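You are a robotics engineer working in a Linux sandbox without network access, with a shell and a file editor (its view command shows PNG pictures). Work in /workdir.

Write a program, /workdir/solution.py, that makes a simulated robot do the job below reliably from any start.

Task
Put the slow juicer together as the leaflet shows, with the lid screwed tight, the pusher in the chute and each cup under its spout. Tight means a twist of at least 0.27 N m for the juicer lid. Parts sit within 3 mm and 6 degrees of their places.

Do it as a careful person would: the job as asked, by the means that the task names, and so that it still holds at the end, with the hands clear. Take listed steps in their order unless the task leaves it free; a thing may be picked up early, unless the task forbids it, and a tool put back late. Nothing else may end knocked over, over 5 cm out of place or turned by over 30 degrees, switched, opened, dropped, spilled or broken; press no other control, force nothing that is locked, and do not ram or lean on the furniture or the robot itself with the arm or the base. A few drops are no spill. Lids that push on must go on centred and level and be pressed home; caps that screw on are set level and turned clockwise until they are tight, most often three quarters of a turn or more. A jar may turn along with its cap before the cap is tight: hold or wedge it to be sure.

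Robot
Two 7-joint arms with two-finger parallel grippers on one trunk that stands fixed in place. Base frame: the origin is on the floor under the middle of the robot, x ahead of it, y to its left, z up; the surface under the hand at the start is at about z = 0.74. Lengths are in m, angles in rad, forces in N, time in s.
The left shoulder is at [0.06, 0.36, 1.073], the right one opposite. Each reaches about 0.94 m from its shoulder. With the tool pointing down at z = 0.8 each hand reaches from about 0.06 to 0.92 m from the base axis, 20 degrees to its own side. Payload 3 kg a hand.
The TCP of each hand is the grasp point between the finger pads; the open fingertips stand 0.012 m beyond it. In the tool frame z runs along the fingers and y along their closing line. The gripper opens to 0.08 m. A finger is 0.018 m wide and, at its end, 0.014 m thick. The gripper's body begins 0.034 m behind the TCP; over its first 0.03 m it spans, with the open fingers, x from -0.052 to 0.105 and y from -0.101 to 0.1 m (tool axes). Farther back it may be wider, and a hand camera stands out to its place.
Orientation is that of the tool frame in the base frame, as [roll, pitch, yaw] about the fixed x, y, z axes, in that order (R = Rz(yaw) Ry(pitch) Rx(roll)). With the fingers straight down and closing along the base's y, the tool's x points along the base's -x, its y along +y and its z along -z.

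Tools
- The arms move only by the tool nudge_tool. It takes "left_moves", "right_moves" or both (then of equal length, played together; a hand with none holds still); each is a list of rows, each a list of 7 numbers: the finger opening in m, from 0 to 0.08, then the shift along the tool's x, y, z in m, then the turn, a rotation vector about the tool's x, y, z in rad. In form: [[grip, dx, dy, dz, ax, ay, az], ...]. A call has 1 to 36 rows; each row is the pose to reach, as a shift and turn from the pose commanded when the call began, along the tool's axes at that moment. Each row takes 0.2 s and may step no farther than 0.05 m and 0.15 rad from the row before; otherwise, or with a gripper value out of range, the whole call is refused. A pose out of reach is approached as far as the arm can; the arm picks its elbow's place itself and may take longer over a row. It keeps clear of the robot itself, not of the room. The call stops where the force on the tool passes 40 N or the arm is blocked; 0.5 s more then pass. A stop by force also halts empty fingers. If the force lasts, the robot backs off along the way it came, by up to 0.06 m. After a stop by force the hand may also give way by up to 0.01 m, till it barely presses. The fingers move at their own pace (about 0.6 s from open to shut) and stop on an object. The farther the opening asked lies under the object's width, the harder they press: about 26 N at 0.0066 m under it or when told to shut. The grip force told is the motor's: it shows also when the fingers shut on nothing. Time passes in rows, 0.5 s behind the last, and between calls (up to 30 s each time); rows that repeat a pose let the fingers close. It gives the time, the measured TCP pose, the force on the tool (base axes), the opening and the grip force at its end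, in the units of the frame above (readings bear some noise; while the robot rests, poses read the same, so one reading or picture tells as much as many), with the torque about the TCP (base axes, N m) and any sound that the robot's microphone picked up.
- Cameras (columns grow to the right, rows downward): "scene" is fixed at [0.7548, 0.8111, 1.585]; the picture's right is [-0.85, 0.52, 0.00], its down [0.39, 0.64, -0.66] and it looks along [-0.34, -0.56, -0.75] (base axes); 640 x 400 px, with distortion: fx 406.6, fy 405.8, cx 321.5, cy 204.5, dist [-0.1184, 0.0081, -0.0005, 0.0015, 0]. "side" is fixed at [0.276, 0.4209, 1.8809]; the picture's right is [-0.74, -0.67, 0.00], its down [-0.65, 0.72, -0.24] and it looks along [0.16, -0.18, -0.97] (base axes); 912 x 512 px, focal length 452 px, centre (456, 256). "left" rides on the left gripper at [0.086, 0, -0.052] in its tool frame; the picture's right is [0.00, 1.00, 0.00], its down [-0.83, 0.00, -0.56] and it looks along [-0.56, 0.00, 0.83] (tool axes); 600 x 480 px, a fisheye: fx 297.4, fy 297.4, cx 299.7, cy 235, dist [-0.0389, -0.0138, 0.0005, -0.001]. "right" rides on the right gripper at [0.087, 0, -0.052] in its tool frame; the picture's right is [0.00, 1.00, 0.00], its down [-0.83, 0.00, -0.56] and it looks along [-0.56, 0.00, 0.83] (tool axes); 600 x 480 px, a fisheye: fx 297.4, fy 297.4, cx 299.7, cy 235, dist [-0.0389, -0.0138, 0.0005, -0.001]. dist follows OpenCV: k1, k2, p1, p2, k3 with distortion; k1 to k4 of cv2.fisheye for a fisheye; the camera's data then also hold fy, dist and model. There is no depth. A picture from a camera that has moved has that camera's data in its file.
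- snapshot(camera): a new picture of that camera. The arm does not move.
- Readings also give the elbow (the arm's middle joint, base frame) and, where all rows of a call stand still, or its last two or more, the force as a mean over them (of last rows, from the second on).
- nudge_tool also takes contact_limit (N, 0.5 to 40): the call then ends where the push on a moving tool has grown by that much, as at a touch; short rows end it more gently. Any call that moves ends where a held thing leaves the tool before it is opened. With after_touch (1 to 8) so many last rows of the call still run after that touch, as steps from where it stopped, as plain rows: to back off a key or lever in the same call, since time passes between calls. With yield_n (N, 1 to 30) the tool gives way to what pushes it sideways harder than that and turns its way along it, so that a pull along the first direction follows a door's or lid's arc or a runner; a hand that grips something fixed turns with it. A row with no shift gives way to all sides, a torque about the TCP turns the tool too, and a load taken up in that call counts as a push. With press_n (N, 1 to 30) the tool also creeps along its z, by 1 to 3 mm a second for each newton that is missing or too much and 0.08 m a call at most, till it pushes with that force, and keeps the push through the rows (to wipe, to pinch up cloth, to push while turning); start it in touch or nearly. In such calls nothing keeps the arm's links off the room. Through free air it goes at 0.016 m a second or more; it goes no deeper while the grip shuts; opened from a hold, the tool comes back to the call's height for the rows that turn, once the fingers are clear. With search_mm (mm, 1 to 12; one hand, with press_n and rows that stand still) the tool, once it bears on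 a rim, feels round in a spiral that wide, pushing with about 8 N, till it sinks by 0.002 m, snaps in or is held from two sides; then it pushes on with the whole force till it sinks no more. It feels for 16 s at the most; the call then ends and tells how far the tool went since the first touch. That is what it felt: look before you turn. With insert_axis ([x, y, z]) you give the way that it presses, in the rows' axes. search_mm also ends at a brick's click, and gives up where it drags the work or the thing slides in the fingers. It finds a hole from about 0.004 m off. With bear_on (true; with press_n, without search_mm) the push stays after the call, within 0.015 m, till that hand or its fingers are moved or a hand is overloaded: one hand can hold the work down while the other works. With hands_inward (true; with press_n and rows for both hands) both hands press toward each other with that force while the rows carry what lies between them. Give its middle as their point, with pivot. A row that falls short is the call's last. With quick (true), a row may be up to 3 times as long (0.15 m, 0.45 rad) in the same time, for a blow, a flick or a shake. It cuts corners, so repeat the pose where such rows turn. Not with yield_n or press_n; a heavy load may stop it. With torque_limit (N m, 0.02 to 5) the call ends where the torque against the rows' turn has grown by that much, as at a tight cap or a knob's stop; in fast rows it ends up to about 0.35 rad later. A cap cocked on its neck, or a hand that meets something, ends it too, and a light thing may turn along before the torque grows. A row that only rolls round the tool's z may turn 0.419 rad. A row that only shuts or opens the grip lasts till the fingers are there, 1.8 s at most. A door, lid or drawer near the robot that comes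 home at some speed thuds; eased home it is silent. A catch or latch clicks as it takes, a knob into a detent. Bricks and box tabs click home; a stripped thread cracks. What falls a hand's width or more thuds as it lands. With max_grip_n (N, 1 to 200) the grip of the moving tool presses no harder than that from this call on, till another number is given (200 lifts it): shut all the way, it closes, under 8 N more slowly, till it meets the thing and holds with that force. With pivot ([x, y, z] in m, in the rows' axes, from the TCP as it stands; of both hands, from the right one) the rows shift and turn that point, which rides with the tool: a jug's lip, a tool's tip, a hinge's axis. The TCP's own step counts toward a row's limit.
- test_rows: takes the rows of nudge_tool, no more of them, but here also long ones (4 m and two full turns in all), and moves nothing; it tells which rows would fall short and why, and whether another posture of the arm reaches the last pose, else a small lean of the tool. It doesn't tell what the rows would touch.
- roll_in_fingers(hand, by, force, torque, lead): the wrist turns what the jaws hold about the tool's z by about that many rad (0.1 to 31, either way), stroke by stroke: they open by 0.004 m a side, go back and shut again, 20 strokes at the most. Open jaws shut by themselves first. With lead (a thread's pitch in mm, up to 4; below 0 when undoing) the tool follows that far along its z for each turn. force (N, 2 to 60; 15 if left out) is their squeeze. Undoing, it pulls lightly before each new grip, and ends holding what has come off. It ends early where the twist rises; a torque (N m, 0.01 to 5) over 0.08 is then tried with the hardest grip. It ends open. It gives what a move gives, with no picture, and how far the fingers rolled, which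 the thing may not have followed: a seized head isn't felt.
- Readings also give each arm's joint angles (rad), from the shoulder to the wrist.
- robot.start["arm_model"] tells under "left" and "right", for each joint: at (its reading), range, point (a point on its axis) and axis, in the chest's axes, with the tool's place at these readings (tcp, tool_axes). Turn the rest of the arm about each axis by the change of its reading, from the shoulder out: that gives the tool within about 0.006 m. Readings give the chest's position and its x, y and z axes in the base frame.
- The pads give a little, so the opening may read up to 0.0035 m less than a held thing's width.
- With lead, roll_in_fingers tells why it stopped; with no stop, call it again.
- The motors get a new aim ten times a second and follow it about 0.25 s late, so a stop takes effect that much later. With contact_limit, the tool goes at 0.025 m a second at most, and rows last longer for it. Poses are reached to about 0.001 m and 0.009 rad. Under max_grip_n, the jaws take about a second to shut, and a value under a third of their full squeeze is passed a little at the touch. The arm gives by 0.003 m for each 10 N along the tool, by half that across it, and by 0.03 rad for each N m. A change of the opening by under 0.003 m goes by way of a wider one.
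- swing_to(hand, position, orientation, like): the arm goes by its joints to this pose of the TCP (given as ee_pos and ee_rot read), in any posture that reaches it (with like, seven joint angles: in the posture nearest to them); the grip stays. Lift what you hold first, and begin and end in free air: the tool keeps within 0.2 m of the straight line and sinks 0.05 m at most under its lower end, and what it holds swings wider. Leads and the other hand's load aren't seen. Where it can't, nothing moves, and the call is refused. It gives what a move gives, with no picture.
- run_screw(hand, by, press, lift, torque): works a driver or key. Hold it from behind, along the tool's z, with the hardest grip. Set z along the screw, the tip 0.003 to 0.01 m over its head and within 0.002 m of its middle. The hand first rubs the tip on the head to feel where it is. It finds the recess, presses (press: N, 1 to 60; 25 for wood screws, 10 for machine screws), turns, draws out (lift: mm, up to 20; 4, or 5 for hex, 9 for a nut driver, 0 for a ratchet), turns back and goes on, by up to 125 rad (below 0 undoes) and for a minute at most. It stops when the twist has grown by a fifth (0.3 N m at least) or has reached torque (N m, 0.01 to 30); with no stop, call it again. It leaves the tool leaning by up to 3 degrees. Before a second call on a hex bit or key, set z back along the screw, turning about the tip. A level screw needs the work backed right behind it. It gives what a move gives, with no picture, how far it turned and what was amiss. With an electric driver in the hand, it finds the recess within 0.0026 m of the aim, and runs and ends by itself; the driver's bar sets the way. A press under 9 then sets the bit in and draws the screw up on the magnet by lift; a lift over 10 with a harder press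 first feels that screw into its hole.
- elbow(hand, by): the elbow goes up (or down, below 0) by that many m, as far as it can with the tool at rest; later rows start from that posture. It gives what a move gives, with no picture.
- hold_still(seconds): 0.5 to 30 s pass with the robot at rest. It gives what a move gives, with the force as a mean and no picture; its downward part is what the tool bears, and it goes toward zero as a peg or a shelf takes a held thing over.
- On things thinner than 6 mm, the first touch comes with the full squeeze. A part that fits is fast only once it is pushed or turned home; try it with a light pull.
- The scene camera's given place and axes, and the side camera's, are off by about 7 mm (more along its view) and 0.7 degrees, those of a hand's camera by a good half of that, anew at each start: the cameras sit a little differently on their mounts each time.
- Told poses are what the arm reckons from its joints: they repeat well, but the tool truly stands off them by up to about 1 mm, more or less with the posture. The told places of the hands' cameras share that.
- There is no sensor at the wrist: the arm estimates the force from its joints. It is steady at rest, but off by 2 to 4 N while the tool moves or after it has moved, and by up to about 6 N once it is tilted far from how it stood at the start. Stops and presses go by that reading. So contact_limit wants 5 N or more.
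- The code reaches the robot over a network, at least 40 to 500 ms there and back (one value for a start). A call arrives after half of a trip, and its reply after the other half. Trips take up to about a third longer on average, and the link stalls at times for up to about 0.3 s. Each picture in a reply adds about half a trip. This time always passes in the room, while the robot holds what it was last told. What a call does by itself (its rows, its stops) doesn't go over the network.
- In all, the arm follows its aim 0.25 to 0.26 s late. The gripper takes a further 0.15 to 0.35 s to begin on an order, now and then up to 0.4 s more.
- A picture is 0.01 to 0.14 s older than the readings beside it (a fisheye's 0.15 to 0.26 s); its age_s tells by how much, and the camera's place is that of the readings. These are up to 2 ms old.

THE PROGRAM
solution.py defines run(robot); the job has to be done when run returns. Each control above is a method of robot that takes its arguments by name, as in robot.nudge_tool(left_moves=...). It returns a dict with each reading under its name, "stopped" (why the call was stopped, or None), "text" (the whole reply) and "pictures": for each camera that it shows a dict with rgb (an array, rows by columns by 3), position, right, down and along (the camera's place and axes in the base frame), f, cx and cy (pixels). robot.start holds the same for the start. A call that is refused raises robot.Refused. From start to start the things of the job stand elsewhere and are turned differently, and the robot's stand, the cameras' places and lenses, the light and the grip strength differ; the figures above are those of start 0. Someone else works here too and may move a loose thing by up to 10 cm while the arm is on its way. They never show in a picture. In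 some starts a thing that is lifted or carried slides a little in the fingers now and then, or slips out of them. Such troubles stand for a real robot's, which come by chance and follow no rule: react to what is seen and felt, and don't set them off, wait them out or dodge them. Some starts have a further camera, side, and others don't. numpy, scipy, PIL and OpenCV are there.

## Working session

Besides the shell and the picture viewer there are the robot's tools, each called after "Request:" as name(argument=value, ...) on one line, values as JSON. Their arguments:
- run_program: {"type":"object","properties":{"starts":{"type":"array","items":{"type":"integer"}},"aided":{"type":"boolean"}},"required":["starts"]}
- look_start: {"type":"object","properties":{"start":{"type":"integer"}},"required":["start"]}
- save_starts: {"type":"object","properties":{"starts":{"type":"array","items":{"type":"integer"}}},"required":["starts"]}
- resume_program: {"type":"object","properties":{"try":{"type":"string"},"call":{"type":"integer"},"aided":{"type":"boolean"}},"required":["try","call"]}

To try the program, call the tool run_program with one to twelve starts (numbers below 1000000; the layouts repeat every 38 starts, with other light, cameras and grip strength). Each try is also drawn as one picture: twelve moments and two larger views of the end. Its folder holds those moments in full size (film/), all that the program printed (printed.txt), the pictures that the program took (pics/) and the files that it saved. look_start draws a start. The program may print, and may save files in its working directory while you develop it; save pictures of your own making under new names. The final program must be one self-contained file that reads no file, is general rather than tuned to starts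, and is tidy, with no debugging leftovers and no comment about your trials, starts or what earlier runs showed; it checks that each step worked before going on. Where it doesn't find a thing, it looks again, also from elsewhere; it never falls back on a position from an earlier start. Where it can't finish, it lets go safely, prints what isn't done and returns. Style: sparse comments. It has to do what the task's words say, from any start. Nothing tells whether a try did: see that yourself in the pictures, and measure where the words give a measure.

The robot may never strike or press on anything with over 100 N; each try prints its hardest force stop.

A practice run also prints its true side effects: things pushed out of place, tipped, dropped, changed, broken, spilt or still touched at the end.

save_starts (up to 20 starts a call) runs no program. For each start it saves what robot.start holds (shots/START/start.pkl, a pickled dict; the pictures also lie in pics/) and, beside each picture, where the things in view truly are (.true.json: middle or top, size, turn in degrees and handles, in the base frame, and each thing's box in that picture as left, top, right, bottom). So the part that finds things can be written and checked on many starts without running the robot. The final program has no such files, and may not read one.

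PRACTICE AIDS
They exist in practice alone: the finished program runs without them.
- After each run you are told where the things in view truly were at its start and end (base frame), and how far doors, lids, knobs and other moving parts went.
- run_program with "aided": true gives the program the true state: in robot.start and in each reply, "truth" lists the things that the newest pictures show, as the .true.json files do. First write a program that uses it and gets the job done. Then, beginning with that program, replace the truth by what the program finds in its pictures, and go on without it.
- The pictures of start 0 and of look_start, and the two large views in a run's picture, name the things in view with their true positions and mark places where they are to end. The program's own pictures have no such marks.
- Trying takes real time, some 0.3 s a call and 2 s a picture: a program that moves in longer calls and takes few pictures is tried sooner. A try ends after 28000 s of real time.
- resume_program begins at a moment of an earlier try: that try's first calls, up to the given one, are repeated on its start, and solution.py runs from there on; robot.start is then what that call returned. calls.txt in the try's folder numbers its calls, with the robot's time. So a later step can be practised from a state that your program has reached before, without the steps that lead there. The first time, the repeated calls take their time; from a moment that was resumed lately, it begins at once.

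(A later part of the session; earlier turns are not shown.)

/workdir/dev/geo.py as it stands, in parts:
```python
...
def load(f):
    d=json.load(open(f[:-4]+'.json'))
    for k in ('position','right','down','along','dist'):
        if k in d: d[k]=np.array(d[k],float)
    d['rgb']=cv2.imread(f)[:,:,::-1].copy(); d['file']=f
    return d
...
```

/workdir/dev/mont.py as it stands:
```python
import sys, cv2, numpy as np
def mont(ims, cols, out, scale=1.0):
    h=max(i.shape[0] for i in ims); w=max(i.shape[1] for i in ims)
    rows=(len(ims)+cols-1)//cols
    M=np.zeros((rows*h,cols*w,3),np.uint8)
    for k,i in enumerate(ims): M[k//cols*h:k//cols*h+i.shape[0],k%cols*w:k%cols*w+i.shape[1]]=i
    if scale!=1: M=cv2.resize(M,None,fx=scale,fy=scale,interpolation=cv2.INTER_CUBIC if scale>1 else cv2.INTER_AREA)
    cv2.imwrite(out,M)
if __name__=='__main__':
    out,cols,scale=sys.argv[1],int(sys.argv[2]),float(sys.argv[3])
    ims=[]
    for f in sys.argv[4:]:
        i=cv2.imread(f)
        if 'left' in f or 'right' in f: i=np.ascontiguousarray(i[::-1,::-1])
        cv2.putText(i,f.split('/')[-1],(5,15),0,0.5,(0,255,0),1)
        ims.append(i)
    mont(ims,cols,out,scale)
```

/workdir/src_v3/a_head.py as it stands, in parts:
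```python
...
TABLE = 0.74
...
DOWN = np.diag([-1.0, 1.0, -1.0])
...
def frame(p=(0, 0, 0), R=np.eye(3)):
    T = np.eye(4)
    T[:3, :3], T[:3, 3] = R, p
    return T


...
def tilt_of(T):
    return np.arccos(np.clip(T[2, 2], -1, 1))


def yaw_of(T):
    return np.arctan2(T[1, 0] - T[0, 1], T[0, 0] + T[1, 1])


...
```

Request:
run_program(starts=[0,1,4,9,10,11,13,18,3,6,12,16], aided=true)

```text
start 0: the program ran to its end; ended at 628 s after 377 calls; force stops 0; side effects: none; picture: runs/018_start0/film.png
truly, at the start (base frame, m): juice cup middle [0.412, 0.205, 0.779], turned 163.0 degrees; pulp cup middle [0.461, -0.335, 0.784], turned 4.0 degrees; juicer bowl middle [0.587, 0.519, 0.777], turned -108.0 degrees; shaft seal middle [0.597, -0.292, 0.756], turned -62.0 degrees; wiper cage middle [0.397, 0.506, 0.782], turned -108.0 degrees; sieve basket middle [0.401, 0.344, 0.789], turned -49.0 degrees; auger middle [0.689, -0.273, 0.782], turned -69.0 degrees; pusher middle [0.365, -0.332, 0.774], turned -109.0 degrees; juicer lid middle [0.544, -0.14, 0.804], turned 81.0 degrees; slow juicer base middle [0.565, 0.1, 0.808], turned -90.0 degrees; juicer lid board middle [0.519, -0.182, 0.745], turned -93.0 degrees; juicer basket board middle [0.518, 0.414, 0.745], turned -97.0 degrees; bearing block middle [0.845, 0.377, 1.419], turned -90.0 degrees; slow juicer leaflet middle [0.83, 0.117, 0.873], turned -95.0 degrees
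truly, at the end (base frame, m): juice cup middle [0.565, 0.193, 0.787], turned 117.0 degrees; pulp cup middle [0.566, 0.009, 0.787], turned 99.0 degrees; juicer bowl middle [0.565, 0.1, 0.871], turned -91.0 degrees; shaft seal middle [0.565, 0.099, 0.854], turned -84.0 degrees; wiper cage middle [0.565, 0.1, 0.88], turned 179.0 degrees; sieve basket middle [0.565, 0.099, 0.887], turned -84.0 degrees; auger middle [0.565, 0.1, 0.901], turned -34.0 degrees; pusher middle [0.565, 0.1, 0.985], turned -45.0 degrees; juicer lid middle [0.565, 0.1, 0.94], turned 51.0 degrees
pulp cup: the pulp cup slipped out of the fingers
seal: the fingers missed the seal
lid: the lid slipped out of the fingers
pusher: the right arm was held up: stopped in row 15 (right hand): the arm was blocked; the commanded pose is now the measured one

start 1: the program ran to its end; ended at 632 s after 393 calls; force stops 0; side effects: none; picture: runs/018_start1/film.png
truly, at the start (base frame, m): juice cup middle [0.452, -0.042, 0.779], turned -19.0 degrees; pulp cup middle [0.481, -0.248, 0.79], turned -100.0 degrees; juicer bowl middle [0.679, 0.297, 0.777], turned -47.0 degrees; shaft seal middle [0.49, -0.149, 0.745], turned 120.0 degrees; wiper cage middle [0.429, 0.36, 0.779], turned -100.0 degrees; sieve basket middle [0.393, 0.099, 0.778], turned -125.0 degrees; auger middle [0.464, -0.578, 0.768], turned 179.0 degrees; pusher middle [0.689, -0.526, 0.774], turned -4.0 degrees; juicer lid middle [0.607, -0.325, 0.804], turned 81.0 degrees; juicer basket board middle [0.568, 0.245, 0.745], turned -94.0 degrees; slow juicer base middle [0.615, -0.05, 0.808], turned -90.0 degrees; juicer lid board middle [0.594, -0.364, 0.745], turned -96.0 degrees
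truly, at the end (base frame, m): juice cup middle [0.616, 0.043, 0.787], turned -114.0 degrees; pulp cup middle [0.616, -0.142, 0.787], turned -16.0 degrees; juicer bowl middle [0.615, -0.049, 0.871], turned -91.0 degrees; shaft seal middle [0.615, -0.049, 0.854], turned 172.0 degrees; wiper cage middle [0.615, -0.048, 0.88], turned -91.0 degrees; sieve basket middle [0.616, -0.048, 0.887], turned -136.0 degrees; auger middle [0.615, -0.05, 0.901], turned -150.0 degrees; pusher middle [0.615, -0.049, 0.985], turned 43.0 degrees; juicer lid middle [0.615, -0.049, 0.94], turned -32.0 degrees
juice cup: the juice cup has moved
bowl: the bowl slipped out of the fingers

start 4: the program ran to its end; ended at 642 s after 419 calls; force stops 0; side effects: none; picture: runs/018_start4/film.png
truly, at the start (base frame, m): juice cup middle [0.456, -0.352, 0.79], turned -4.0 degrees; pulp cup middle [0.424, -0.532, 0.779], turned -103.0 degrees; juicer bowl middle [0.472, 0.311, 0.777], turned 112.0 degrees; shaft seal middle [0.58, -0.354, 0.756], turned 124.0 degrees; wiper cage middle [0.31, 0.411, 0.778], turned 123.0 degrees; sieve basket middle [0.305, 0.015, 0.778], turned 149.0 degrees; auger middle [0.316, -0.525, 0.782], turned 71.0 degrees; pusher middle [0.371, -0.333, 0.785], turned 153.0 degrees; juicer lid middle [0.557, -0.251, 0.804], turned 95.0 degrees; thumb nut middle [0.755, -0.387, 1.419], turned -90.0 degrees; thumb nut middle [0.755, -0.447, 1.419], turned -90.0 degrees; bearing block middle [0.745, 0.227, 1.419], turned -90.0 degrees; slow juicer base middle [0.465, -0.05, 0.808], turned -90.0 degrees; juicer lid board middle [0.438, -0.34, 0.745], turned -91.0 degrees; thumb nut middle [0.815, -0.447, 1.419], turned -90.0 degrees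; juicer basket board middle [0.417, 0.247, 0.745], turned -98.0 degrees
truly, at the end (base frame, m): juice cup middle [0.465, 0.04, 0.789], turned 21.0 degrees; pulp cup middle [0.465, -0.142, 0.787], turned -38.0 degrees; juicer bowl middle [0.465, -0.049, 0.871], turned -91.0 degrees; wiper cage middle [0.466, -0.05, 0.88], turned -2.0 degrees; sieve basket middle [0.466, -0.051, 0.887], turned 125.0 degrees; auger middle [0.465, -0.05, 0.901], turned -89.0 degrees; pusher middle [0.466, -0.05, 0.985], turned -172.0 degrees; juicer lid middle [0.465, -0.049, 0.94], turned -30.0 degrees
sieve: the fingers missed the sieve

start 9: the program ran to its end; ended at 616 s after 368 calls; force stops 0; side effects: none; picture: runs/018_start9/film.png
truly, at the start (base frame, m): juice cup middle [0.433, -0.333, 0.79], turned -157.0 degrees; pulp cup middle [0.343, -0.093, 0.779], turned 178.0 degrees; juicer bowl middle [0.612, 0.247, 0.777], turned 81.0 degrees; shaft seal middle [0.527, -0.405, 0.756], turned 89.0 degrees; wiper cage middle [0.336, 0.408, 0.782], turned 179.0 degrees; sieve basket middle [0.336, 0.088, 0.778], turned 173.0 degrees; auger middle [0.731, -0.291, 0.768], turned 78.0 degrees; pusher middle [0.591, -0.413, 0.785], turned 112.0 degrees; juicer lid middle [0.543, -0.235, 0.804], turned -77.0 degrees; juicer lid board middle [0.516, -0.299, 0.745], turned -84.0 degrees; slow juicer base middle [0.515, 0.0, 0.808], turned -90.0 degrees; juicer basket board middle [0.477, 0.315, 0.745], turned -93.0 degrees; slow juicer leaflet middle [0.82, -0.013, 0.873], turned -82.0 degrees; bearing block middle [0.795, 0.277, 1.419], turned -90.0 degrees
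truly, at the end (base frame, m): juice cup middle [0.515, 0.093, 0.787], turned -138.0 degrees; pulp cup middle [0.515, -0.092, 0.787], turned 174.0 degrees; juicer bowl middle [0.515, 0.0, 0.871], turned -91.0 degrees; shaft seal middle [0.515, 0.0, 0.854], turned 178.0 degrees; wiper cage middle [0.515, 0.0, 0.88], turned 88.0 degrees; sieve basket middle [0.515, -0.001, 0.887], turned 105.0 degrees; auger middle [0.515, 0.0, 0.901], turned -28.0 degrees; pusher middle [0.515, 0.001, 0.985], turned 128.0 degrees; juicer lid middle [0.515, 0.0, 0.94], turned -173.0 degrees
sieve: the sieve has moved
lid: the right arm was held up: out of reach

start 10: the program ran to its end; ended at 455 s after 210 calls; force stops 0; side effects: none; picture: runs/018_start10/film.png
truly, at the start (base frame, m): juice cup middle [0.624, -0.358, 0.779], turned 10.0 degrees; pulp cup middle [0.296, -0.211, 0.79], turned 111.0 degrees; juicer bowl middle [0.494, 0.399, 0.777], turned 94.0 degrees; shaft seal middle [0.28, -0.29, 0.751], turned 56.0 degrees; wiper cage middle [0.338, 0.421, 0.782], turned -166.0 degrees; sieve basket middle [0.271, -0.076, 0.778], turned -118.0 degrees; auger middle [0.485, -0.462, 0.782], turned -61.0 degrees; pusher middle [0.347, -0.459, 0.774], turned -152.0 degrees; juicer lid middle [0.423, -0.253, 0.804], turned -105.0 degrees; bearing block middle [0.745, 0.277, 1.419], turned -90.0 degrees; juicer lid board middle [0.44, -0.292, 0.745], turned -90.0 degrees; bearing block middle [0.787, 0.277, 1.419], turned -90.0 degrees; crank middle [0.801, 0.206, 1.458], turned -90.0 degrees; bearing block middle [0.829, 0.277, 1.419], turned -90.0 degrees; slow juicer base middle [0.465, 0.0, 0.808], turned -90.0 degrees; mash pan middle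 [0.805, 0.373, 1.433], turned -90.0 degrees
truly, at the end (base frame, m): juice cup middle [0.464, 0.092, 0.787], turned 78.0 degrees; pulp cup middle [0.351, -0.098, 0.768], turned 1.0 degrees; juicer bowl middle [0.494, 0.399, 0.777], turned 94.0 degrees; shaft seal middle [0.28, -0.29, 0.751], turned 56.0 degrees; wiper cage middle [0.338, 0.421, 0.782], turned -166.0 degrees; sieve basket middle [0.271, -0.076, 0.778], turned -118.0 degrees; auger middle [0.485, -0.462, 0.782], turned -61.0 degrees; pusher middle [0.347, -0.459, 0.774], turned -152.0 degrees; juicer lid middle [0.423, -0.253, 0.804], turned -105.0 degrees
pulp cup: the pulp cup slipped out of the fingers
pulp cup: the pulp cup was not found
Stopped: the pulp cup could not be put in its place. Not done: pulp cup, bowl, seal, cage, sieve, auger, lid, pusher

start 11: the program ran to its end; ended at 568 s after 332 calls; force stops 0; side effects: none; picture: runs/018_start11/film.png
truly, at the start (base frame, m): juice cup middle [0.68, -0.13, 0.779], turned 104.0 degrees; pulp cup middle [0.453, -0.334, 0.79], turned 76.0 degrees; juicer bowl middle [0.717, 0.377, 0.777], turned 63.0 degrees; shaft seal middle [0.423, -0.027, 0.745], turned -108.0 degrees; wiper cage middle [0.549, 0.291, 0.782], turned -35.0 degrees; sieve basket middle [0.432, 0.097, 0.778], turned 32.0 degrees; auger middle [0.63, -0.468, 0.782], turned -102.0 degrees; pusher middle [0.602, -0.189, 0.785], turned 6.0 degrees; juicer lid middle [0.652, -0.319, 0.804], turned -16.0 degrees; juicer lid board middle [0.54, -0.292, 0.745], turned -90.0 degrees; juicer basket board middle [0.566, 0.329, 0.745], turned -85.0 degrees; thumb nut middle [0.855, -0.337, 1.419], turned -90.0 degrees; thumb nut middle [0.855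, -0.397, 1.419], turned -90.0 degrees; slow juicer base middle [0.565, 0.0, 0.808], turned -90.0 degrees
truly, at the end (base frame, m): juice cup middle [0.565, 0.092, 0.787], turned 16.0 degrees; pulp cup middle [0.565, -0.092, 0.787], turned 116.0 degrees; juicer bowl middle [0.565, 0.0, 0.871], turned -91.0 degrees; shaft seal middle [0.565, -0.001, 0.854], turned -90.0 degrees; wiper cage middle [0.566, 0.0, 0.88], turned -91.0 degrees; sieve basket middle [0.567, -0.001, 0.887], turned -4.0 degrees; auger middle [0.565, 0.0, 0.901], turned -88.0 degrees; pusher middle [0.565, 0.0, 0.985], turned -9.0 degrees; juicer lid middle [0.565, 0.0, 0.94], turned -127.0 degrees

start 13: the program ran to its end; ended at 542 s after 328 calls; force stops 0; side effects: none; picture: runs/018_start13/film.png
truly, at the start (base frame, m): juice cup middle [0.351, -0.26, 0.79], turned 92.0 degrees; pulp cup middle [0.677, -0.374, 0.779], turned 170.0 degrees; juicer bowl middle [0.62, 0.291, 0.777], turned 38.0 degrees; shaft seal middle [0.329, -0.349, 0.754], turned 145.0 degrees; wiper cage middle [0.364, 0.323, 0.782], turned 114.0 degrees; sieve basket middle [0.37, 0.093, 0.778], turned -80.0 degrees; auger middle [0.414, -0.503, 0.793], turned -137.0 degrees; pusher middle [0.301, -0.523, 0.774], turned 144.0 degrees; juicer lid middle [0.523, -0.295, 0.804], turned -16.0 degrees; juicer lid board middle [0.482, -0.378, 0.745], turned -94.0 degrees; slow juicer base middle [0.515, -0.05, 0.808], turned -90.0 degrees; bearing block middle [0.795, 0.227, 1.419], turned -90.0 degrees; bearing block middle [0.837, 0.227, 1.419], turned -90.0 degrees; juicer basket board middle [0.504, 0.252, 0.745], turned -92.0 degrees; crank middle [0.851, 0.157, 1.458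], turned -90.0 degrees; slow juicer leaflet middle [0.835, -0.052, 0.873], turned -92.0 degrees
truly, at the end (base frame, m): juice cup middle [0.515, 0.043, 0.787], turned 143.0 degrees; pulp cup middle [0.515, -0.142, 0.787], turned -120.0 degrees; juicer bowl middle [0.515, -0.051, 0.871], turned -91.0 degrees; shaft seal middle [0.515, -0.05, 0.854], turned 139.0 degrees; wiper cage middle [0.515, -0.05, 0.88], turned 88.0 degrees; sieve basket middle [0.515, -0.051, 0.887], turned -91.0 degrees; auger middle [0.515, -0.05, 0.901], turned -90.0 degrees; pusher middle [0.515, -0.051, 0.985], turned -134.0 degrees; juicer lid middle [0.515, -0.051, 0.94], turned -122.0 degrees

start 18: the program ran to its end; ended at 308 s after 162 calls; force stops 0; side effects: none; picture: runs/018_start18/film.png
truly, at the start (base frame, m): juice cup middle [0.585, -0.292, 0.79], turned 134.0 degrees; pulp cup middle [0.424, -0.518, 0.779], turned -164.0 degrees; juicer bowl middle [0.661, 0.289, 0.777], turned 80.0 degrees; shaft seal middle [0.606, -0.55, 0.745], turned 143.0 degrees; wiper cage middle [0.458, 0.33, 0.782], turned -159.0 degrees; sieve basket middle [0.462, 0.205, 0.789], turned -8.0 degrees; auger middle [0.695, -0.153, 0.782], turned -27.0 degrees; pusher middle [0.441, -0.402, 0.785], turned -57.0 degrees; juicer lid middle [0.722, -0.373, 0.8], turned -118.0 degrees; bearing block middle [0.845, 0.227, 1.419], turned -90.0 degrees; slow juicer base middle [0.565, -0.05, 0.808], turned -90.0 degrees; juicer lid board middle [0.54, -0.342, 0.745], turned -90.0 degrees; bearing block middle [0.887, 0.227, 1.419], turned -90.0 degrees; juicer basket board middle [0.555, 0.246, 0.745], turned -83.0 degrees; mash pan middle [0.905, 0.323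, 1.433], turned -90.0 degrees; bearing block middle [0.929, 0.227, 1.419], turned -90.0 degrees
truly, at the end (base frame, m): juice cup middle [0.31, -0.561, 0.028], turned 111.0 degrees; pulp cup middle [0.424, -0.518, 0.779], turned -164.0 degrees; juicer bowl middle [0.661, 0.289, 0.777], turned 80.0 degrees; shaft seal middle [0.606, -0.55, 0.745], turned 143.0 degrees; wiper cage middle [0.458, 0.33, 0.782], turned -159.0 degrees; sieve basket middle [0.462, 0.205, 0.789], turned -8.0 degrees; auger middle [0.695, -0.153, 0.782], turned -27.0 degrees; pusher middle [0.441, -0.402, 0.785], turned -57.0 degrees; juicer lid middle [0.722, -0.373, 0.8], turned -118.0 degrees
juice cup: the juice cup slipped out of the fingers
juice cup: the juice cup was not found
Stopped: the juice cup could not be put in its place. Not done: juice cup, pulp cup, bowl, seal, cage, sieve, auger, lid, pusher

start 3: the program ran to its end; ended at 721 s after 363 calls; force stops 0; side effects: none; picture: runs/018_start3/film.png
truly, at the start (base frame, m): juice cup middle [0.456, -0.011, 0.779], turned -94.0 degrees; pulp cup middle [0.395, -0.362, 0.784], turned 50.0 degrees; juicer bowl middle [0.507, 0.291, 0.777], turned -111.0 degrees; shaft seal middle [0.625, -0.298, 0.756], turned 166.0 degrees; wiper cage middle [0.551, 0.492, 0.779], turned -178.0 degrees; sieve basket middle [0.744, 0.196, 0.783], turned -91.0 degrees; auger middle [0.598, -0.483, 0.768], turned -171.0 degrees; pusher middle [0.774, -0.238, 0.774], turned 13.0 degrees; juicer lid middle [0.641, -0.207, 0.804], turned -87.0 degrees; juicer lid board middle [0.569, -0.265, 0.745], turned -87.0 degrees; slow juicer base middle [0.615, 0.05, 0.808], turned -90.0 degrees; juicer basket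 board middle [0.585, 0.345, 0.745], turned -88.0 degrees
truly, at the end (base frame, m): juice cup middle [0.615, 0.142, 0.787], turned -62.0 degrees; pulp cup middle [0.615, -0.044, 0.787], turned -36.0 degrees; juicer bowl middle [0.615, 0.049, 0.871], turned -91.0 degrees; wiper cage middle [0.615, 0.049, 0.88], turned 178.0 degrees; sieve basket middle [0.614, 0.048, 0.887], turned -144.0 degrees; auger middle [0.615, 0.05, 0.901], turned 89.0 degrees; pusher middle [0.616, 0.049, 0.985], turned 67.0 degrees; juicer lid middle [0.615, 0.049, 0.94], turned 159.0 degrees
cage: the cage slipped out of the fingers
auger: the right arm was held up: out of reach

start 6: the program ran to its end; ended at 699 s after 355 calls; force stops 0; side effects: none; picture: runs/018_start6/film.png
truly, at the start (base frame, m): juice cup middle [0.492, -0.394, 0.779], turned -10.0 degrees; pulp cup middle [0.504, -0.025, 0.779], turned -63.0 degrees; juicer bowl middle [0.801, 0.42, 0.777], turned -111.0 degrees; shaft seal middle [0.847, -0.309, 0.745], turned 151.0 degrees; wiper cage middle [0.553, 0.488, 0.78], turned 41.0 degrees; sieve basket middle [0.476, 0.185, 0.778], turned 26.0 degrees; auger middle [0.714, -0.415, 0.782], turned -6.0 degrees; pusher middle [0.625, -0.423, 0.762], turned -166.0 degrees; juicer lid middle [0.645, -0.168, 0.804], turned -151.0 degrees; juicer lid board middle [0.636, -0.234, 0.745], turned -90.0 degrees; slow juicer base middle [0.665, 0.05, 0.808], turned -90.0 degrees; juicer basket board middle [0.663, 0.355, 0.745], turned -96.0 degrees
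truly, at the end (base frame, m): juice cup middle [0.665, 0.142, 0.787], turned -51.0 degrees; pulp cup middle [0.665, -0.041, 0.787], turned -9.0 degrees; juicer bowl middle [0.665, 0.051, 0.871], turned -91.0 degrees; shaft seal middle [0.665, 0.051, 0.854], turned 154.0 degrees; wiper cage middle [0.666, 0.051, 0.88], turned -2.0 degrees; sieve basket middle [0.667, 0.051, 0.887], turned 22.0 degrees; auger middle [0.665, 0.05, 0.901], turned 33.0 degrees; pusher middle [0.665, 0.052, 0.985], turned -80.0 degrees; juicer lid middle [0.665, 0.051, 0.94], turned 90.0 degrees

start 12: the program ran to its end; ended at 551 s after 322 calls; force stops 0; side effects: none; picture: runs/018_start12/film.png
truly, at the start (base frame, m): juice cup middle [0.372, -0.403, 0.779], turned 82.0 degrees; pulp cup middle [0.428, -0.001, 0.779], turned 134.0 degrees; juicer bowl middle [0.642, 0.319, 0.777], turned 74.0 degrees; shaft seal middle [0.613, -0.516, 0.745], turned 124.0 degrees; wiper cage middle [0.464, 0.434, 0.782], turned 8.0 degrees; sieve basket middle [0.401, 0.282, 0.789], turned 98.0 degrees; auger middle [0.414, -0.163, 0.793], turned -13.0 degrees; pusher middle [0.58, -0.403, 0.774], turned 72.0 degrees; juicer lid middle [0.569, -0.203, 0.804], turned 150.0 degrees; juicer lid board middle [0.54, -0.242, 0.745], turned -90.0 degrees; juicer basket board middle [0.521, 0.332, 0.745], turned -87.0 degrees; bearing block middle [0.845, 0.327, 1.419], turned -90.0 degrees; slow juicer base middle [0.565, 0.05, 0.808], turned -90.0 degrees; bearing block middle [0.887, 0.327, 1.419], turned -90.0 degrees; bearing block middle [0.929, 0.327, 1.419], turned -90.0 degrees; mash pan middle [0.905, 0.423, 1.433], turned -90.0 degrees
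truly, at the end (base frame, m): juice cup middle [0.565, 0.145, 0.787], turned 168.0 degrees; pulp cup middle [0.565, -0.042, 0.787], turned 168.0 degrees; juicer bowl middle [0.565, 0.051, 0.871], turned -91.0 degrees; shaft seal middle [0.565, 0.05, 0.854], turned 79.0 degrees; wiper cage middle [0.565, 0.051, 0.88], turned -2.0 degrees; sieve basket middle [0.565, 0.051, 0.887], turned 79.0 degrees; auger middle [0.565, 0.05, 0.901], turned 30.0 degrees; pusher middle [0.565, 0.051, 0.985], turned 119.0 degrees; juicer lid middle [0.565, 0.051, 0.94], turned 41.0 degrees
bowl: the bowl has moved
lid: the right arm was held up: out of reach
lid: the right arm was held up: stopped in row 21 (right hand): the arm was blocked (forearm on something outside); the commanded pose is now the measured one

start 16: the program ran to its end; ended at 664 s after 413 calls; force stops 0; side effects: none; picture: runs/018_start16/film.png
truly, at the start (base frame, m): juice cup middle [0.314, -0.282, 0.79], turned -152.0 degrees; pulp cup middle [0.322, -0.089, 0.779], turned 32.0 degrees; juicer bowl middle [0.54, 0.387, 0.777], turned -179.0 degrees; shaft seal middle [0.426, -0.427, 0.753], turned -133.0 degrees; wiper cage middle [0.309, 0.257, 0.782], turned 27.0 degrees; sieve basket middle [0.315, 0.04, 0.778], turned 44.0 degrees; auger middle [0.328, -0.476, 0.782], turned 87.0 degrees; pusher middle [0.545, -0.373, 0.785], turned 15.0 degrees; juicer lid middle [0.528, -0.222, 0.804], turned -176.0 degrees; juicer lid board middle [0.409, -0.289, 0.745], turned -93.0 degrees; bearing block middle [0.745, 0.277, 1.419], turned -90.0 degrees; bearing block middle [0.787, 0.277, 1.419], turned -90.0 degrees; slow juicer base middle [0.465, 0.0, 0.808], turned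 -90.0 degrees; crank middle [0.801, 0.207, 1.458], turned -90.0 degrees; slow juicer leaflet middle [0.734, 0.037, 0.873], turned -89.0 degrees; bearing block middle [0.829, 0.277, 1.419], turned -90.0 degrees
truly, at the end (base frame, m): juice cup middle [0.466, 0.092, 0.787], turned -135.0 degrees; pulp cup middle [0.465, -0.095, 0.787], turned 59.0 degrees; juicer bowl middle [0.465, 0.0, 0.871], turned -91.0 degrees; wiper cage middle [0.466, -0.001, 0.88], turned -1.0 degrees; sieve basket middle [0.466, -0.001, 0.887], turned -14.0 degrees; auger middle [0.465, 0.0, 0.901], turned -88.0 degrees; pusher middle [0.466, 0.0, 0.985], turned 68.0 degrees; juicer lid middle [0.465, 0.0, 0.94], turned 90.0 degrees
```

```bash
cd /workdir; for r in 10 18; do echo "--- $r"; sed -n '/=====/,$p' runs/018_start$r/log.txt | grep -v target | sed 's/t0.0 //g; s/  */ /g' | cut -c1-200 | tail -22; done
```

```text
--- 10
 66 119 took juice cup p[ 623.6 -357.8 -0.2] y4 pre 0.74 w 54.7 q [ 0.1 0.48 -0.09 2.16 0.1 0.5 -0.77]
 70 127 gauge p[463.9 127.5 24.9] y72 | err[-1. 0. -0.] true t0 y78.0 slid [-0.4 -0.7 0.2] [ 7. -4. 1.] s0 0.71 max 0.72 k0 w 54.7
 72 130 gauge p[463.8 93.5 15.5] t0.6 y72 | err[-1. -0. 0.] true t1 y78.0 slid [ 0.3 -0.6 0.4] [ 7. -26. 2.] s0 0.69 max 0.69 k0 w 54.7
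 74 132 gauge p[462.9 93.5 15.2] y72 | err[-2. -0. 0.] true t2 y78.0 slid [-0.4 -0.5 0.4] [ 9. -12. 2.] s0 0.69 max 0.70 k0 w 54.7
 75 134 . {'contact_limit': 8} z79.1 F [1.4, 0.5, 0.2] T [0.02, 0.17, 0.11] w 0.0547 stopped in row 5 (right hand): CONTACT
 76 134 gaugeN p[462.7 93. 8.6] y72 | err[-1. 0. -0.] true t1 y78.0 slid [-0.3 -0.5 0.4] [ 9. -15. 2.] s0 0.63 max 0.64 k0 w 54.7
 76 134 pressed True proud 0.6
 79 138 sits True p[463.3 92. 8. ] t0.1 y72 | err[-1. 0. 0.] true t0 y78.0 off seat [ 0.2 -1.1 0.1] s0 0.65 max 0.65 k0
 79 138 ===== pulp cup
 85 152 refresh pulp cup True p[ 295.1 -211.3 10.7] y-14 | err[-1. -0. -0.] true t0 y111.0
 85 152 seen pulp cup p[ 295.1 -211.3 10.7] y-14 | err[-1. -0. -0.] true t0 y111.0 merit [0.88, 0.75]
 85 152 plan ('2.9', 'right', 'p[ 295. -211. 83.] lean21 y22', 'seat', 'p[464. -93. 80.] lean21 y-90')
 91 167 took pulp cup p[ 294.9 -211.6 10.8] y-14 pre 0.86 w 55.4 q [ 0.39 -0.02 0.16 2.87 0.1 0.65 0.08]
 93 172 . {} z103.8 F [1.5, 1.9, -1.5] T [0.08, 0.19, 0.16] w 0.0 stopped in row 14 (right hand): the held thing left the tool
 93 172 TROUBLE in carry the pulp cup slipped out of the fingers sup 0.86
100 184 refresh pulp cup False p[ 394.1 -149.6 0. ] y0 | err[ 43. -52. 11.] true t90 y1.0
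136 268 refresh pulp cup True p[165.7 258.8 -38.9] t37.6 y55 | err[-202. 374. -36.] true t90 y1.0
143 290 refresh pulp cup False p[165.7 258.8 -38.9] t37.6 y55 | err[-202. 374. -36.] true t90 y1.0
173 358 refresh pulp cup False p[ 477.9 -105.3 27.9] t92.0 y-10 | err[88. -8. -2.] true t90 y1.0
205 437 refresh pulp cup False p[ 231.9 -268. -42.6] t74.5 y3 | err[-157. -170. -60.] true t90 y1.0
205 437 TROUBLE in inspect the pulp cup was not found sup 0.25
210 455 END real 721 cpu 109
--- 18
 50 66 ===== juice cup
 56 104 refresh juice cup True p[ 585.7 -292.5 10.8] y-14 | err[ 1. -0. -0.] true t0 y134.0
 56 104 seen juice cup p[ 585.7 -292.5 10.8] y-14 | err[ 1. -0. -0.] true t0 y134.0 merit [0.76, 0.74]
 56 104 plan ('2.6', 'right', 'p[ 586. -292. 81.] lean0 y22', 'seat', 'p[566. 42. 78.] lean0 y108')
 62 113 took juice cup p[ 585.8 -292.5 10.8] y-14 pre 0.77 w 55.4 q [ 0.16 0.39 -0.03 2.29 0.04 0.46 -0.28]
 64 118 . {} z163.5 F [0.3, -1.7, -1.3] T [0.23, 0.03, -0.11] w 0.0 stopped in row 10 (right hand): the held thing left the tool
 64 118 TROUBLE in carry the juice cup slipped out of the fingers sup 0.77
 65 119 . heard: thud, thud, thud
 71 128 refresh juice cup True p[ 254. -269.2 30.3] t92.5 y-29 | err[-17. 292. 741.] true t90 y111.0
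 77 140 refresh juice cup False p[ 254. -269.2 30.3] t92.5 y-29 | err[-17. 292. 741.] true t90 y111.0
127 232 refresh juice cup True p[529. -3. -14.2] t56.8 y-36 | err[219. 591. 719.] true t90 y111.0
135 252 refresh juice cup False p[529. -3. -14.2] t56.8 y-36 | err[219. 591. 719.] true t90 y111.0
157 292 TROUBLE in inspect the juice cup was not found sup 0.30
162 308 END real 572 cpu 76
```

```bash
cd /workdir; for r in 0 3 9 12; do echo "--- $r"; grep -B7 -A6 "held up" runs/018_start$r/log.txt | grep -v target | sed 's/t0.0 //g; s/  */ /g' | cut -c1-220 | head -32; done
```

```text
--- 0
341 575 . {'press_n': 5, 'torque_limit': 0.45} z241.4 F [-0.8, -0.4, 0.5] T [-0.19, 0.02, 0.19] w 0.0447 stopped in row 12 (right hand): the torque grew by the amount asked
342 576 . {'press_n': 5} z241.4 F [0.2, -0.4, 3.9] T [-0.17, 0.38, 0.52] w 0.0447 
343 577 . {'press_n': 5} z241.4 F [0.4, -1.4, 2.6] T [-0.1, 0.23, 0.74] w 0.0447 
343 577 pressed True proud -3.9
346 580 sits True p[564.5 99.6 146.6] t0.4 y-86 | err[-0. -0. -0.] true t0 y51.0 off seat [ 1.2 -0.7 -4.8] s0 0.58 max 0.58 k0
346 580 ===== pusher
347 584 . {} z197.8 F [0.4, 0.2, -0.8] T [-0.1, 0.09, 0.3] w 0.0798 stopped in row 15 (right hand): the arm was blocked
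348 586 TROUBLE in inspect the right arm was held up: stopped in row 15 (right hand): the arm was blocked; the commanded pose is now the measured one sup 0.26
355 594 refresh pusher True p[ 364.5 -332. 0. ] y8 | err[-0. -0. 0.] true t0 y-109.0
355 594 seen pusher p[ 364.5 -332. 0. ] y8 | err[-0. -0. 0.] true t0 y-109.0 merit [0.64, 0.58]
355 594 plan ('2.1', 'right', 'p[ 364. -332. 65.] lean21 y8', 'seat', 'p[563. 100. 277.] lean21 y72')
361 603 took pusher p[ 364.4 -332.2 0. ] y8 pre 0.61 w 23.5 q [ 0.1 0.1 -0. 2.77 -0.04 0.62 -0.02]
365 610 gauge p[562.2 101. 282.4] t1.4 y73 | err[-0. 0. -2.] true t1 y-45.0 slid [-1.2 0.2 0.4] [ -3. 14. -15.] s0 0.57 max 0.57 k0 w 23.5
--- 3
232 440 gaugeN p[615.3 51.7 109.5] y-54 | err[1. 2. 0.] true t1 y-142.0 slid [1. 1.9 1.5] [ 3. -3. -0.] s0 0.55 max 0.55 k0 w 3.6
232 440 pressed True proud -0.7
235 445 sits True p[615.4 51.4 109.2] t0.4 y-54 | err[0. 2. 0.] true t0 y-142.0 off seat [-0.3 0.4 -0.2] s0 0.67 max 0.67 k0
235 445 ===== auger
243 463 refresh auger True p[ 605.1 -440.7 22.1] t82.5 y7 | err[ 1. 1. -0.] true t83 y-171.0
243 463 seen auger p[ 605.1 -440.7 22.1] t82.6 y16 | err[ 1. 1. -0.] true t83 y-171.0 merit [0.45, 0.44]
243 463 plan ('3.7', 'right', 'p[ 594. -518. 32.] lean7 y82', 'RELAY p[445.7 11. 0. ] y42', 'p[446. 11. 79.] lean76 y108')
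245 472 TROUBLE in take the right arm was held up: out of reach sup 0.55
251 484 refresh auger True p[ 605.1 -440.8 22.1] t82.6 y12 | err[ 1. 1. -0.] true t83 y-171.0
251 484 seen auger p[ 605.1 -440.8 22.2] t82.7 y5 | err[ 1. 1. -0.] true t83 y-171.0 merit [0.48, 0.45]
251 484 plan ('7.0', 'right', 'p[ 594. -516. 32.] lean19 y83', 'RELAY p[445.7 -69. 0. ] y13', 'p[446. -69. 76.] lean89 y108')
257 497 took auger p[ 605.7 -440.3 22.3] t82.7 y5 pre 0.58 w 17.2 q [-0.15 0.58 -0.18 2.32 -0.41 -0.09 -1.31]
262 508 gauge p[451. -74.4 25.3] t5.6 y13 | err[ 2. 0. -2.] true t4 y-115.0 slid [-1. 1.6 0. ] [-0. 95. 32.] s0 0.62 max 0.63 k0 w 17.0
262 508 plan ('8.3', 'right', 'p[ 596. -516. 32.] lean18 y85', 'RELAY p[445.7 11. 0. ] y-167', 'p[444. 11. 77.] lean84 y-70')
--- 9
323 514 . {'contact_limit': 8} z245.0 F [-0.1, 0.0, 5.0] T [-0.54, 0.31, 0.05] w 0.0435 
324 514 gaugeN p[514.3 -1. 151.3] y-178 | err[-1. -1. 0.] true t0 y98.0 slid [ 0. -0.7 -0.6] [ -3. -6. -43.] s0 0.56 max 0.56 k0 w 43.5
325 523 . {'press_n': 5, 'torque_limit': 0.45} z243.3 F [1.2, 0.3, 2.8] T [-0.6, 0.09, -0.1] w 0.0435 
326 532 . {'press_n': 5, 'torque_limit': 0.45} z241.0 F [-2.9, -2.6, 3.1] T [-0.32, 0.16, 0.11] w 0.0435 
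327 536 . {'press_n': 5, 'torque_limit': 0.45} z240.4 F [-1.0, -0.5, 1.4] T [-0.2, 0.09, 0.07] w 0.0435 stopped in row 15 (right hand): the torque grew by the amount asked
328 537 . {'press_n': 5} z240.4 F [-0.2, -1.2, 2.9] T [-0.18, 0.03, 1.48] w 0.0435 
328 537 pressed True proud -4.4
331 542 TROUBLE in release the right arm was held up: out of reach sup 0.03
337 550 refresh lid True p[514.4 -0.5 146.6] t0.1 y-89 | err[-1. -0. -0.] true t0 y-173.0
337 550 seen lid p[514.4 -0.5 146.6] t0.1 y-89 | err[-1. -0. -0.] true t0 y-173.0 merit [0.51, 0.64]
337 550 ===== pusher
344 581 refresh pusher True p[ 589.1 -413.5 10.8] y-16 | err[-2. -0. -0.] true t0 y112.0
344 581 seen pusher p[ 589.1 -413.5 10.8] y-16 | err[-2. -0. -0.] true t0 y112.0 merit [0.59, 0.59]
--- 12
271 430 . {'contact_limit': 8} z244.6 F [0.7, 2.2, 2.4] T [-0.06, 0.13, -0.09] w 0.0441 stopped in row 9 (right hand): CONTACT
272 430 gaugeN p[563.5 49.7 151.4] y162 | err[-2. 0. 0.] true t0 y-47.0 slid [ 1.4 -0.7 -0.9] [ 3. -9. 10.] s0 0.58 max 0.58 k0 w 44.1
273 438 . {'press_n': 5, 'torque_limit': 0.45} z242.7 F [0.9, -1.7, 6.2] T [0.02, -0.12, -0.06] w 0.0441 
274 445 . {'press_n': 5, 'torque_limit': 0.45} z241.0 F [-1.4, -1.6, 3.1] T [-0.23, 0.14, -0.03] w 0.0441 
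275 450 . {'press_n': 5, 'torque_limit': 0.45} z239.9 F [1.4, 1.9, -0.3] T [-0.16, 0.12, -0.08] w 0.0441 stopped in row 15 (right hand): the torque grew by the amount asked
276 451 . {'press_n': 5} z239.9 F [0.9, 0.0, 6.2] T [-0.16, 0.16, 1.12] w 0.0441 
276 451 pressed True proud -4.5
279 456 TROUBLE in release the right arm was held up: out of reach sup 0.12
280 462 . {} z522.2 F [-0.3, 0.9, -0.4] T [-0.09, 0.09, -0.1] w 0.0512 stopped in row 21 (right hand): the arm was blocked (forearm on something outside)
281 464 TROUBLE in inspect the right arm was held up: stopped in row 21 (right hand): the arm was blocked (forearm on something outside); the commanded pose is now the measured one sup 0.12
291 480 refresh lid True p[563.9 48.8 147. ] y-88 | err[-1. -2. 0.] true t0 y41.0
291 480 seen lid p[563.9 48.8 147. ] y-88 | err[-1. -2. 0.] true t0 y41.0 merit [0.6, 0.49]
291 480 ===== pusher
300 517 refresh pusher True p[ 579. -403.6 -0.3] y8 | err[-1. -1. -0.] true t0 y72.0
300 517 seen pusher p[ 579. -403.6 -0.3] y8 | err[-1. -1. -0.] true t0 y72.0 merit [0.63, 0.66]
```

```bash
cd /workdir/dev; cat > calls.py <<'EOF'
"""calls.py RUN from to"""
from util import *
run=sys.argv[1]; a,b=map(int,sys.argv[2:4])
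for n,name,k,r in pickle.load(open(f'/workdir/runs/{run}/calls.pkl','rb')):
    if a<=n<=b:
        s=k.get('hand') or ('left' if 'left_moves' in k else 'right'); rows=k.get(s+'_moves',[])
        T=frame(r[s+'_ee_pos'],Rotation.from_euler('xyz',r[s+'_ee_rot']).as_matrix())
        print(n,name[:5],s[0],len(rows),np.round(rows[-1],3)[1:] if rows else np.round(k.get('like',k.get('by',0)),2),'p',np.round((T[:3,3]-[0,0,TABLE])*1000),'lean%.0f y%.0f'%(180-np.degrees(tilt_of(T)),np.degrees(yaw_of(T@frame(R=DOWN)))),'q',np.round(r[s+'_joint angles'],2),'el',np.round(r[s+'_elbow'],2),(r.get('stopped') or '')[:30])
EOF
python3 calls.py 018_start0 343 353; echo; python3 calls.py 018_start9 322 336; echo; python3 calls.py 018_start12 270 289; echo; python3 calls.py 018_start3 240 249; python3 - <<'EOF'
import pickle
s=pickle.load(open('/workdir/shots/0/start.pkl','rb'))
print(s['arm_model']['right']['range'], s['arm_model']['left']['range'])
EOF
```

```text
343 nudge r 2 [ 0.    0.    0.   -0.   -0.    0.06] p [565. 100. 241.] lean0 y-33 q [ 1.16  0.55 -0.52  1.6   0.31  1.07  1.13] el [ 0.19 -0.17  1.3 ] 
344 nudge r 2 [0. 0. 0. 0. 0. 0.] p [565. 100. 241.] lean0 y-33 q [ 1.16  0.55 -0.52  1.6   0.31  1.07  1.13] el [ 0.19 -0.17  1.3 ] 
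345 nudge r 6 [ 0.    0.   -0.06  0.    0.    0.  ] p [566. 100. 299.] lean0 y-34 q [ 1.16  0.5  -0.53  1.53  0.27  1.19  1.17] el [ 0.18 -0.18  1.32] 
347 nudge r 15 [-0.071 -0.471  0.103  0.013  0.243 -0.079] p [ 381. -319.  198.] lean14 y-29 q [ 0.78 -0.46 -0.76  2.79 -0.23  0.92  0.77] el [ 0.04 -0.46  1.38] stopped in row 15 (right hand)
348 nudge r 7 [-0.039  0.127 -0.042  0.029 -0.078  0.024] p [ 485. -230.  229.] lean10 y-30 q [ 0.97 -0.12 -0.7   2.43  0.01  0.94  0.8 ] el [ 0.12 -0.37  1.39] 
349 nudge r 6 [ 0.041 -0.146  0.083  0.044  0.078 -0.421] p [ 364. -332.  160.] lean14 y-6 q [ 0.8  -0.38 -0.81  2.84 -0.31  0.85  0.41] el [ 0.06 -0.45  1.39] 
350 swing r 0 [ 0.08 -0.28 -0.01  2.85  0.06  0.82  0.14] p [ 363. -332.  160.] lean14 y-6 q [ 0.08 -0.28 -0.    2.85  0.06  0.82  0.13] el [ 0.05 -0.36  1.4 ] 
351 nudge r 2 [-0.     0.    -0.     0.    -0.003  0.001] p [ 364. -331.  160.] lean14 y-6 q [ 0.08 -0.28 -0.    2.84  0.06  0.82  0.13] el [ 0.05 -0.36  1.4 ] 
353 nudge r 8 [ 0.    -0.001 -0.     0.2   -0.002 -0.774] p [ 364. -332.  160.] lean14 y39 q [ 0.14 -0.3   0.    2.87 -0.19  0.79 -0.39] el [ 0.05 -0.36  1.4 ] 

323 nudge r 9 [-0.     0.001  0.028  0.001 -0.002  0.   ] p [516.   1. 245.] lean0 y-126 q [ 0.5   0.2   0.18  2.05 -0.04  0.89 -3.38] el [ 0.18 -0.28  1.37] 
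325 nudge r 34 [-0.001 -0.    -0.    -0.002  0.001  2.   ] p [515.  -1. 243.] lean0 y119 q [ 0.62  0.19  0.04  2.06 -0.01  0.88 -1.41] el [ 0.17 -0.28  1.37] 
326 nudge r 34 [-0.001 -0.001  0.    -0.004  0.007  2.   ] p [514.   0. 241.] lean0 y5 q [ 0.76  0.2  -0.09  2.06  0.02  0.89  0.57] el [ 0.17 -0.27  1.37] 
327 nudge r 24 [-0.001 -0.    -0.    -0.006  0.002  1.39 ] p [514.   1. 240.] lean0 y-38 q [ 0.81  0.2  -0.14  2.06  0.04  0.89  1.3 ] el [ 0.17 -0.26  1.37] stopped in row 15 (right hand)
328 nudge r 2 [-0.    0.   -0.   -0.    0.    0.06] p [514.   1. 240.] lean0 y-38 q [ 0.81  0.2  -0.14  2.06  0.04  0.89  1.31] el [ 0.17 -0.26  1.37] 
329 nudge r 2 [0. 0. 0. 0. 0. 0.] p [514.   1. 240.] lean0 y-38 q [ 0.8   0.2  -0.14  2.06  0.04  0.89  1.31] el [ 0.17 -0.26  1.37] 
330 nudge r 6 [ 0.    0.   -0.06  0.    0.    0.  ] p [515.   1. 298.] lean0 y-41 q [ 0.8   0.13 -0.14  1.99  0.03  1.02  1.36] el [ 0.15 -0.28  1.38] 
331 nudge r 4 [-0.    -0.     0.042  0.     0.001 -0.041] p [514.   1. 257.] lean0 y-39 q [ 0.8   0.18 -0.13  2.04  0.04  0.92  1.32] el [ 0.16 -0.27  1.37] 
332 nudge r 11 [ 0.023 -0.022 -0.065  0.002 -0.005 -0.749] p [483.  -3. 322.] lean0 y4 q [ 0.78  0.03 -0.08  2.06 -0.    1.05  0.63] el [ 0.13 -0.3   1.39] 
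333 nudge r 2 [ 0.001  0.001  0.001 -0.002  0.003  0.004] p [482.  -1. 321.] lean0 y4 q [ 0.78  0.03 -0.07  2.05  0.    1.06  0.63] el [ 0.13 -0.3   1.39] 
335 nudge r 12 [-0.02  -0.03  -0.001  0.002 -0.006 -1.199] p [505. -30. 321.] lean0 y73 q [ 0.71  0.03 -0.07  2.06 -0.    1.05 -0.64] el [ 0.13 -0.31  1.39] 
336 nudge r 2 [-0.     0.    -0.    -0.006  0.002  0.004] p [504. -30. 321.] lean0 y72 q [ 0.71  0.03 -0.07  2.06  0.    1.06 -0.63] el [ 0.13 -0.3   1.39] 

271 nudge r 9 [-0.    -0.     0.029  0.002 -0.004 -0.   ] p [564.  51. 245.] lean0 y-126 q [ 0.53  0.39  0.17  1.77 -0.09  0.98 -3.35] el [ 0.22 -0.25  1.33] stopped in row 9 (right hand):
273 nudge r 34 [ 0.001 -0.001 -0.    -0.009 -0.017  2.   ] p [564.  52. 243.] lean0 y120 q [ 0.73  0.4  -0.05  1.75  0.02  1.   -1.42] el [ 0.21 -0.23  1.33] 
274 nudge r 34 [ 0.001 -0.001 -0.    -0.004 -0.015  2.   ] p [565.  52. 241.] lean0 y5 q [ 0.94  0.41 -0.29  1.76  0.14  0.99  0.5 ] el [ 0.2  -0.21  1.33] 
275 nudge r 25 [ 0.    -0.002 -0.    -0.007 -0.005  1.458] p [564.  51. 240.] lean0 y-37 q [ 1.02  0.42 -0.38  1.77  0.19  0.99  1.21] el [ 0.19 -0.21  1.33] stopped in row 15 (right hand)
276 nudge r 2 [-0.   -0.   -0.   -0.   -0.    0.06] p [564.  51. 240.] lean0 y-38 q [ 1.02  0.42 -0.38  1.77  0.19  0.99  1.23] el [ 0.19 -0.21  1.33] 
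277 nudge r 2 [0. 0. 0. 0. 0. 0.] p [564.  51. 240.] lean0 y-38 q [ 1.02  0.42 -0.38  1.77  0.19  0.99  1.23] el [ 0.19 -0.21  1.33] 
278 nudge r 6 [ 0.    0.   -0.06  0.    0.    0.  ] p [565.  51. 297.] lean0 y-40 q [ 1.03  0.36 -0.39  1.7   0.16  1.11  1.29] el [ 0.18 -0.22  1.34] 
279 nudge r 4 [ 0.001 -0.     0.052  0.     0.001 -0.042] p [564.  51. 245.] lean1 y-38 q [ 1.    0.41 -0.36  1.76  0.18  1.    1.23] el [ 0.19 -0.21  1.33] 
280 nudge r 21 [-0.11  -0.522 -0.299  0.008 -0.007 -0.664] p [ 362. -418.  522.] lean0 y-3 q [ 0.58 -0.89 -0.44  2.24 -0.34  1.73  0.28] el [-0.09 -0.5   1.33] stopped in row 21 (right hand)
281 nudge r 7 [-0.115  0.094  0.069 -0.005  0.005  0.181] p [ 482. -330.  454.] lean0 y-13 q [ 0.67 -0.5  -0.48  2.19 -0.22  1.4   0.5 ] el [ 0.02 -0.44  1.38] 
282 nudge r 7 [ 0.126 -0.132 -0.086  0.004  0.    -0.226] p [ 329. -431.  540.] lean0 y-0 q [ 0.55 -0.96 -0.41  2.23 -0.34  1.82  0.22] el [-0.11 -0.5   1.31] 
283 swing r 0 [-0.26 -0.83 -0.    2.25  0.    1.72 -0.26] p [ 330. -431.  540.] lean0 y0 q [-0.24 -0.83 -0.01  2.25 -0.01  1.72 -0.25] el [-0.11 -0.32  1.35] 
284 nudge r 2 [ 0.    -0.     0.    -0.006  0.002  0.004] p [ 330. -430.  540.] lean0 y-0 q [-0.24 -0.82 -0.01  2.24 -0.    1.72 -0.24] el [-0.11 -0.32  1.35] 
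285 nudge l 17 [-0.219 -0.449  0.218  0.001 -0.001  1.152] p [550.  80. 322.] lean0 y-66 q [ 0.03  0.07  0.5   2.02 -0.04  1.06 -0.61] el [0.15 0.32 1.38] 
286 swing l 0 [ 0.52  0.06  0.    2.02 -0.    1.06 -0.63] p [550.  80. 321.] lean0 y-66 q [ 0.49  0.06  0.03  2.02  0.    1.06 -0.63] el [0.15 0.31 1.38] 
287 nudge l 2 [ 0.    -0.    -0.    -0.002  0.     0.001] p [550.  80. 322.] lean0 y-66 q [ 0.48  0.06  0.03  2.02 -0.    1.06 -0.63] el [0.15 0.31 1.38] 
289 nudge l 12 [-0.018 -0.03   0.    -0.001 -0.    -1.199] p [530.  51. 322.] lean0 y3 q [ 0.53  0.05  0.05  2.03 -0.01  1.06  0.64] el [0.14 0.31 1.38] 

241 nudge r 14 [-0.021 -0.03  -0.003 -0.001 -0.001 -1.199] p [ 570. -495.  152.] lean0 y22 q [-0.18  0.22 -0.08  2.3   0.03  0.62 -0.66] el [ 0.21 -0.39  1.36] 
242 nudge r 2 [-0.     0.001  0.004 -0.002 -0.004  0.002] p [ 569. -494.  148.] lean1 y22 q [-0.18  0.22 -0.08  2.31  0.04  0.61 -0.67] el [ 0.21 -0.39  1.36] 
244 nudge r 13 [-0.011 -0.037 -0.005 -0.062 -0.099 -1.052] p [ 591. -516.  152.] lean5 y80 q [-0.38  0.28  0.08  2.21  0.11  0.65 -1.79] el [ 0.22 -0.42  1.35] 
245 nudge r 7 [-0.004  0.009 -0.001 -0.014  0.02   0.439] p [ 585. -519.  154.] lean6 y57 q [-0.34  0.28  0.02  2.19  0.14  0.71 -1.41] el [ 0.22 -0.41  1.35] 
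246 nudge r 19 [-0.046  0.039  0.008  0.119  0.001  1.809] p [ 578. -459.  152.] lean1 y-47 q [ 0.02  0.22 -0.2   2.31  0.07  0.61  0.58] el [ 0.21 -0.37  1.36] 
247 nudge r 2 [0.    0.    0.003 0.004 0.009 0.004] p [ 578. -459.  149.] lean0 y-47 q [ 0.01  0.23 -0.2   2.3   0.08  0.62  0.58] el [ 0.21 -0.37  1.36] 
249 nudge r 14 [-0.021 -0.029 -0.003  0.001 -0.001 -1.204] p [ 571. -494.  151.] lean0 y22 q [-0.18  0.22 -0.08  2.3   0.02  0.62 -0.66] el [ 0.21 -0.39  1.36] 
[[-2.86234, 2.86234], [-1.72788, 1.72788], [-2.86234, 2.86234], [0.10472, 3.03687], [-2.86234, 2.86234], [-0.57596, 3.12414], [-3.64774, 2.07694]] [[-2.86234, 2.86234], [-1.72788, 1.72788], [-2.86234, 2.86234], [0.10472, 3.03687], [-2.86234, 2.86234], [-0.57596, 3.12414], [-3.64774, 2.07694]]
```

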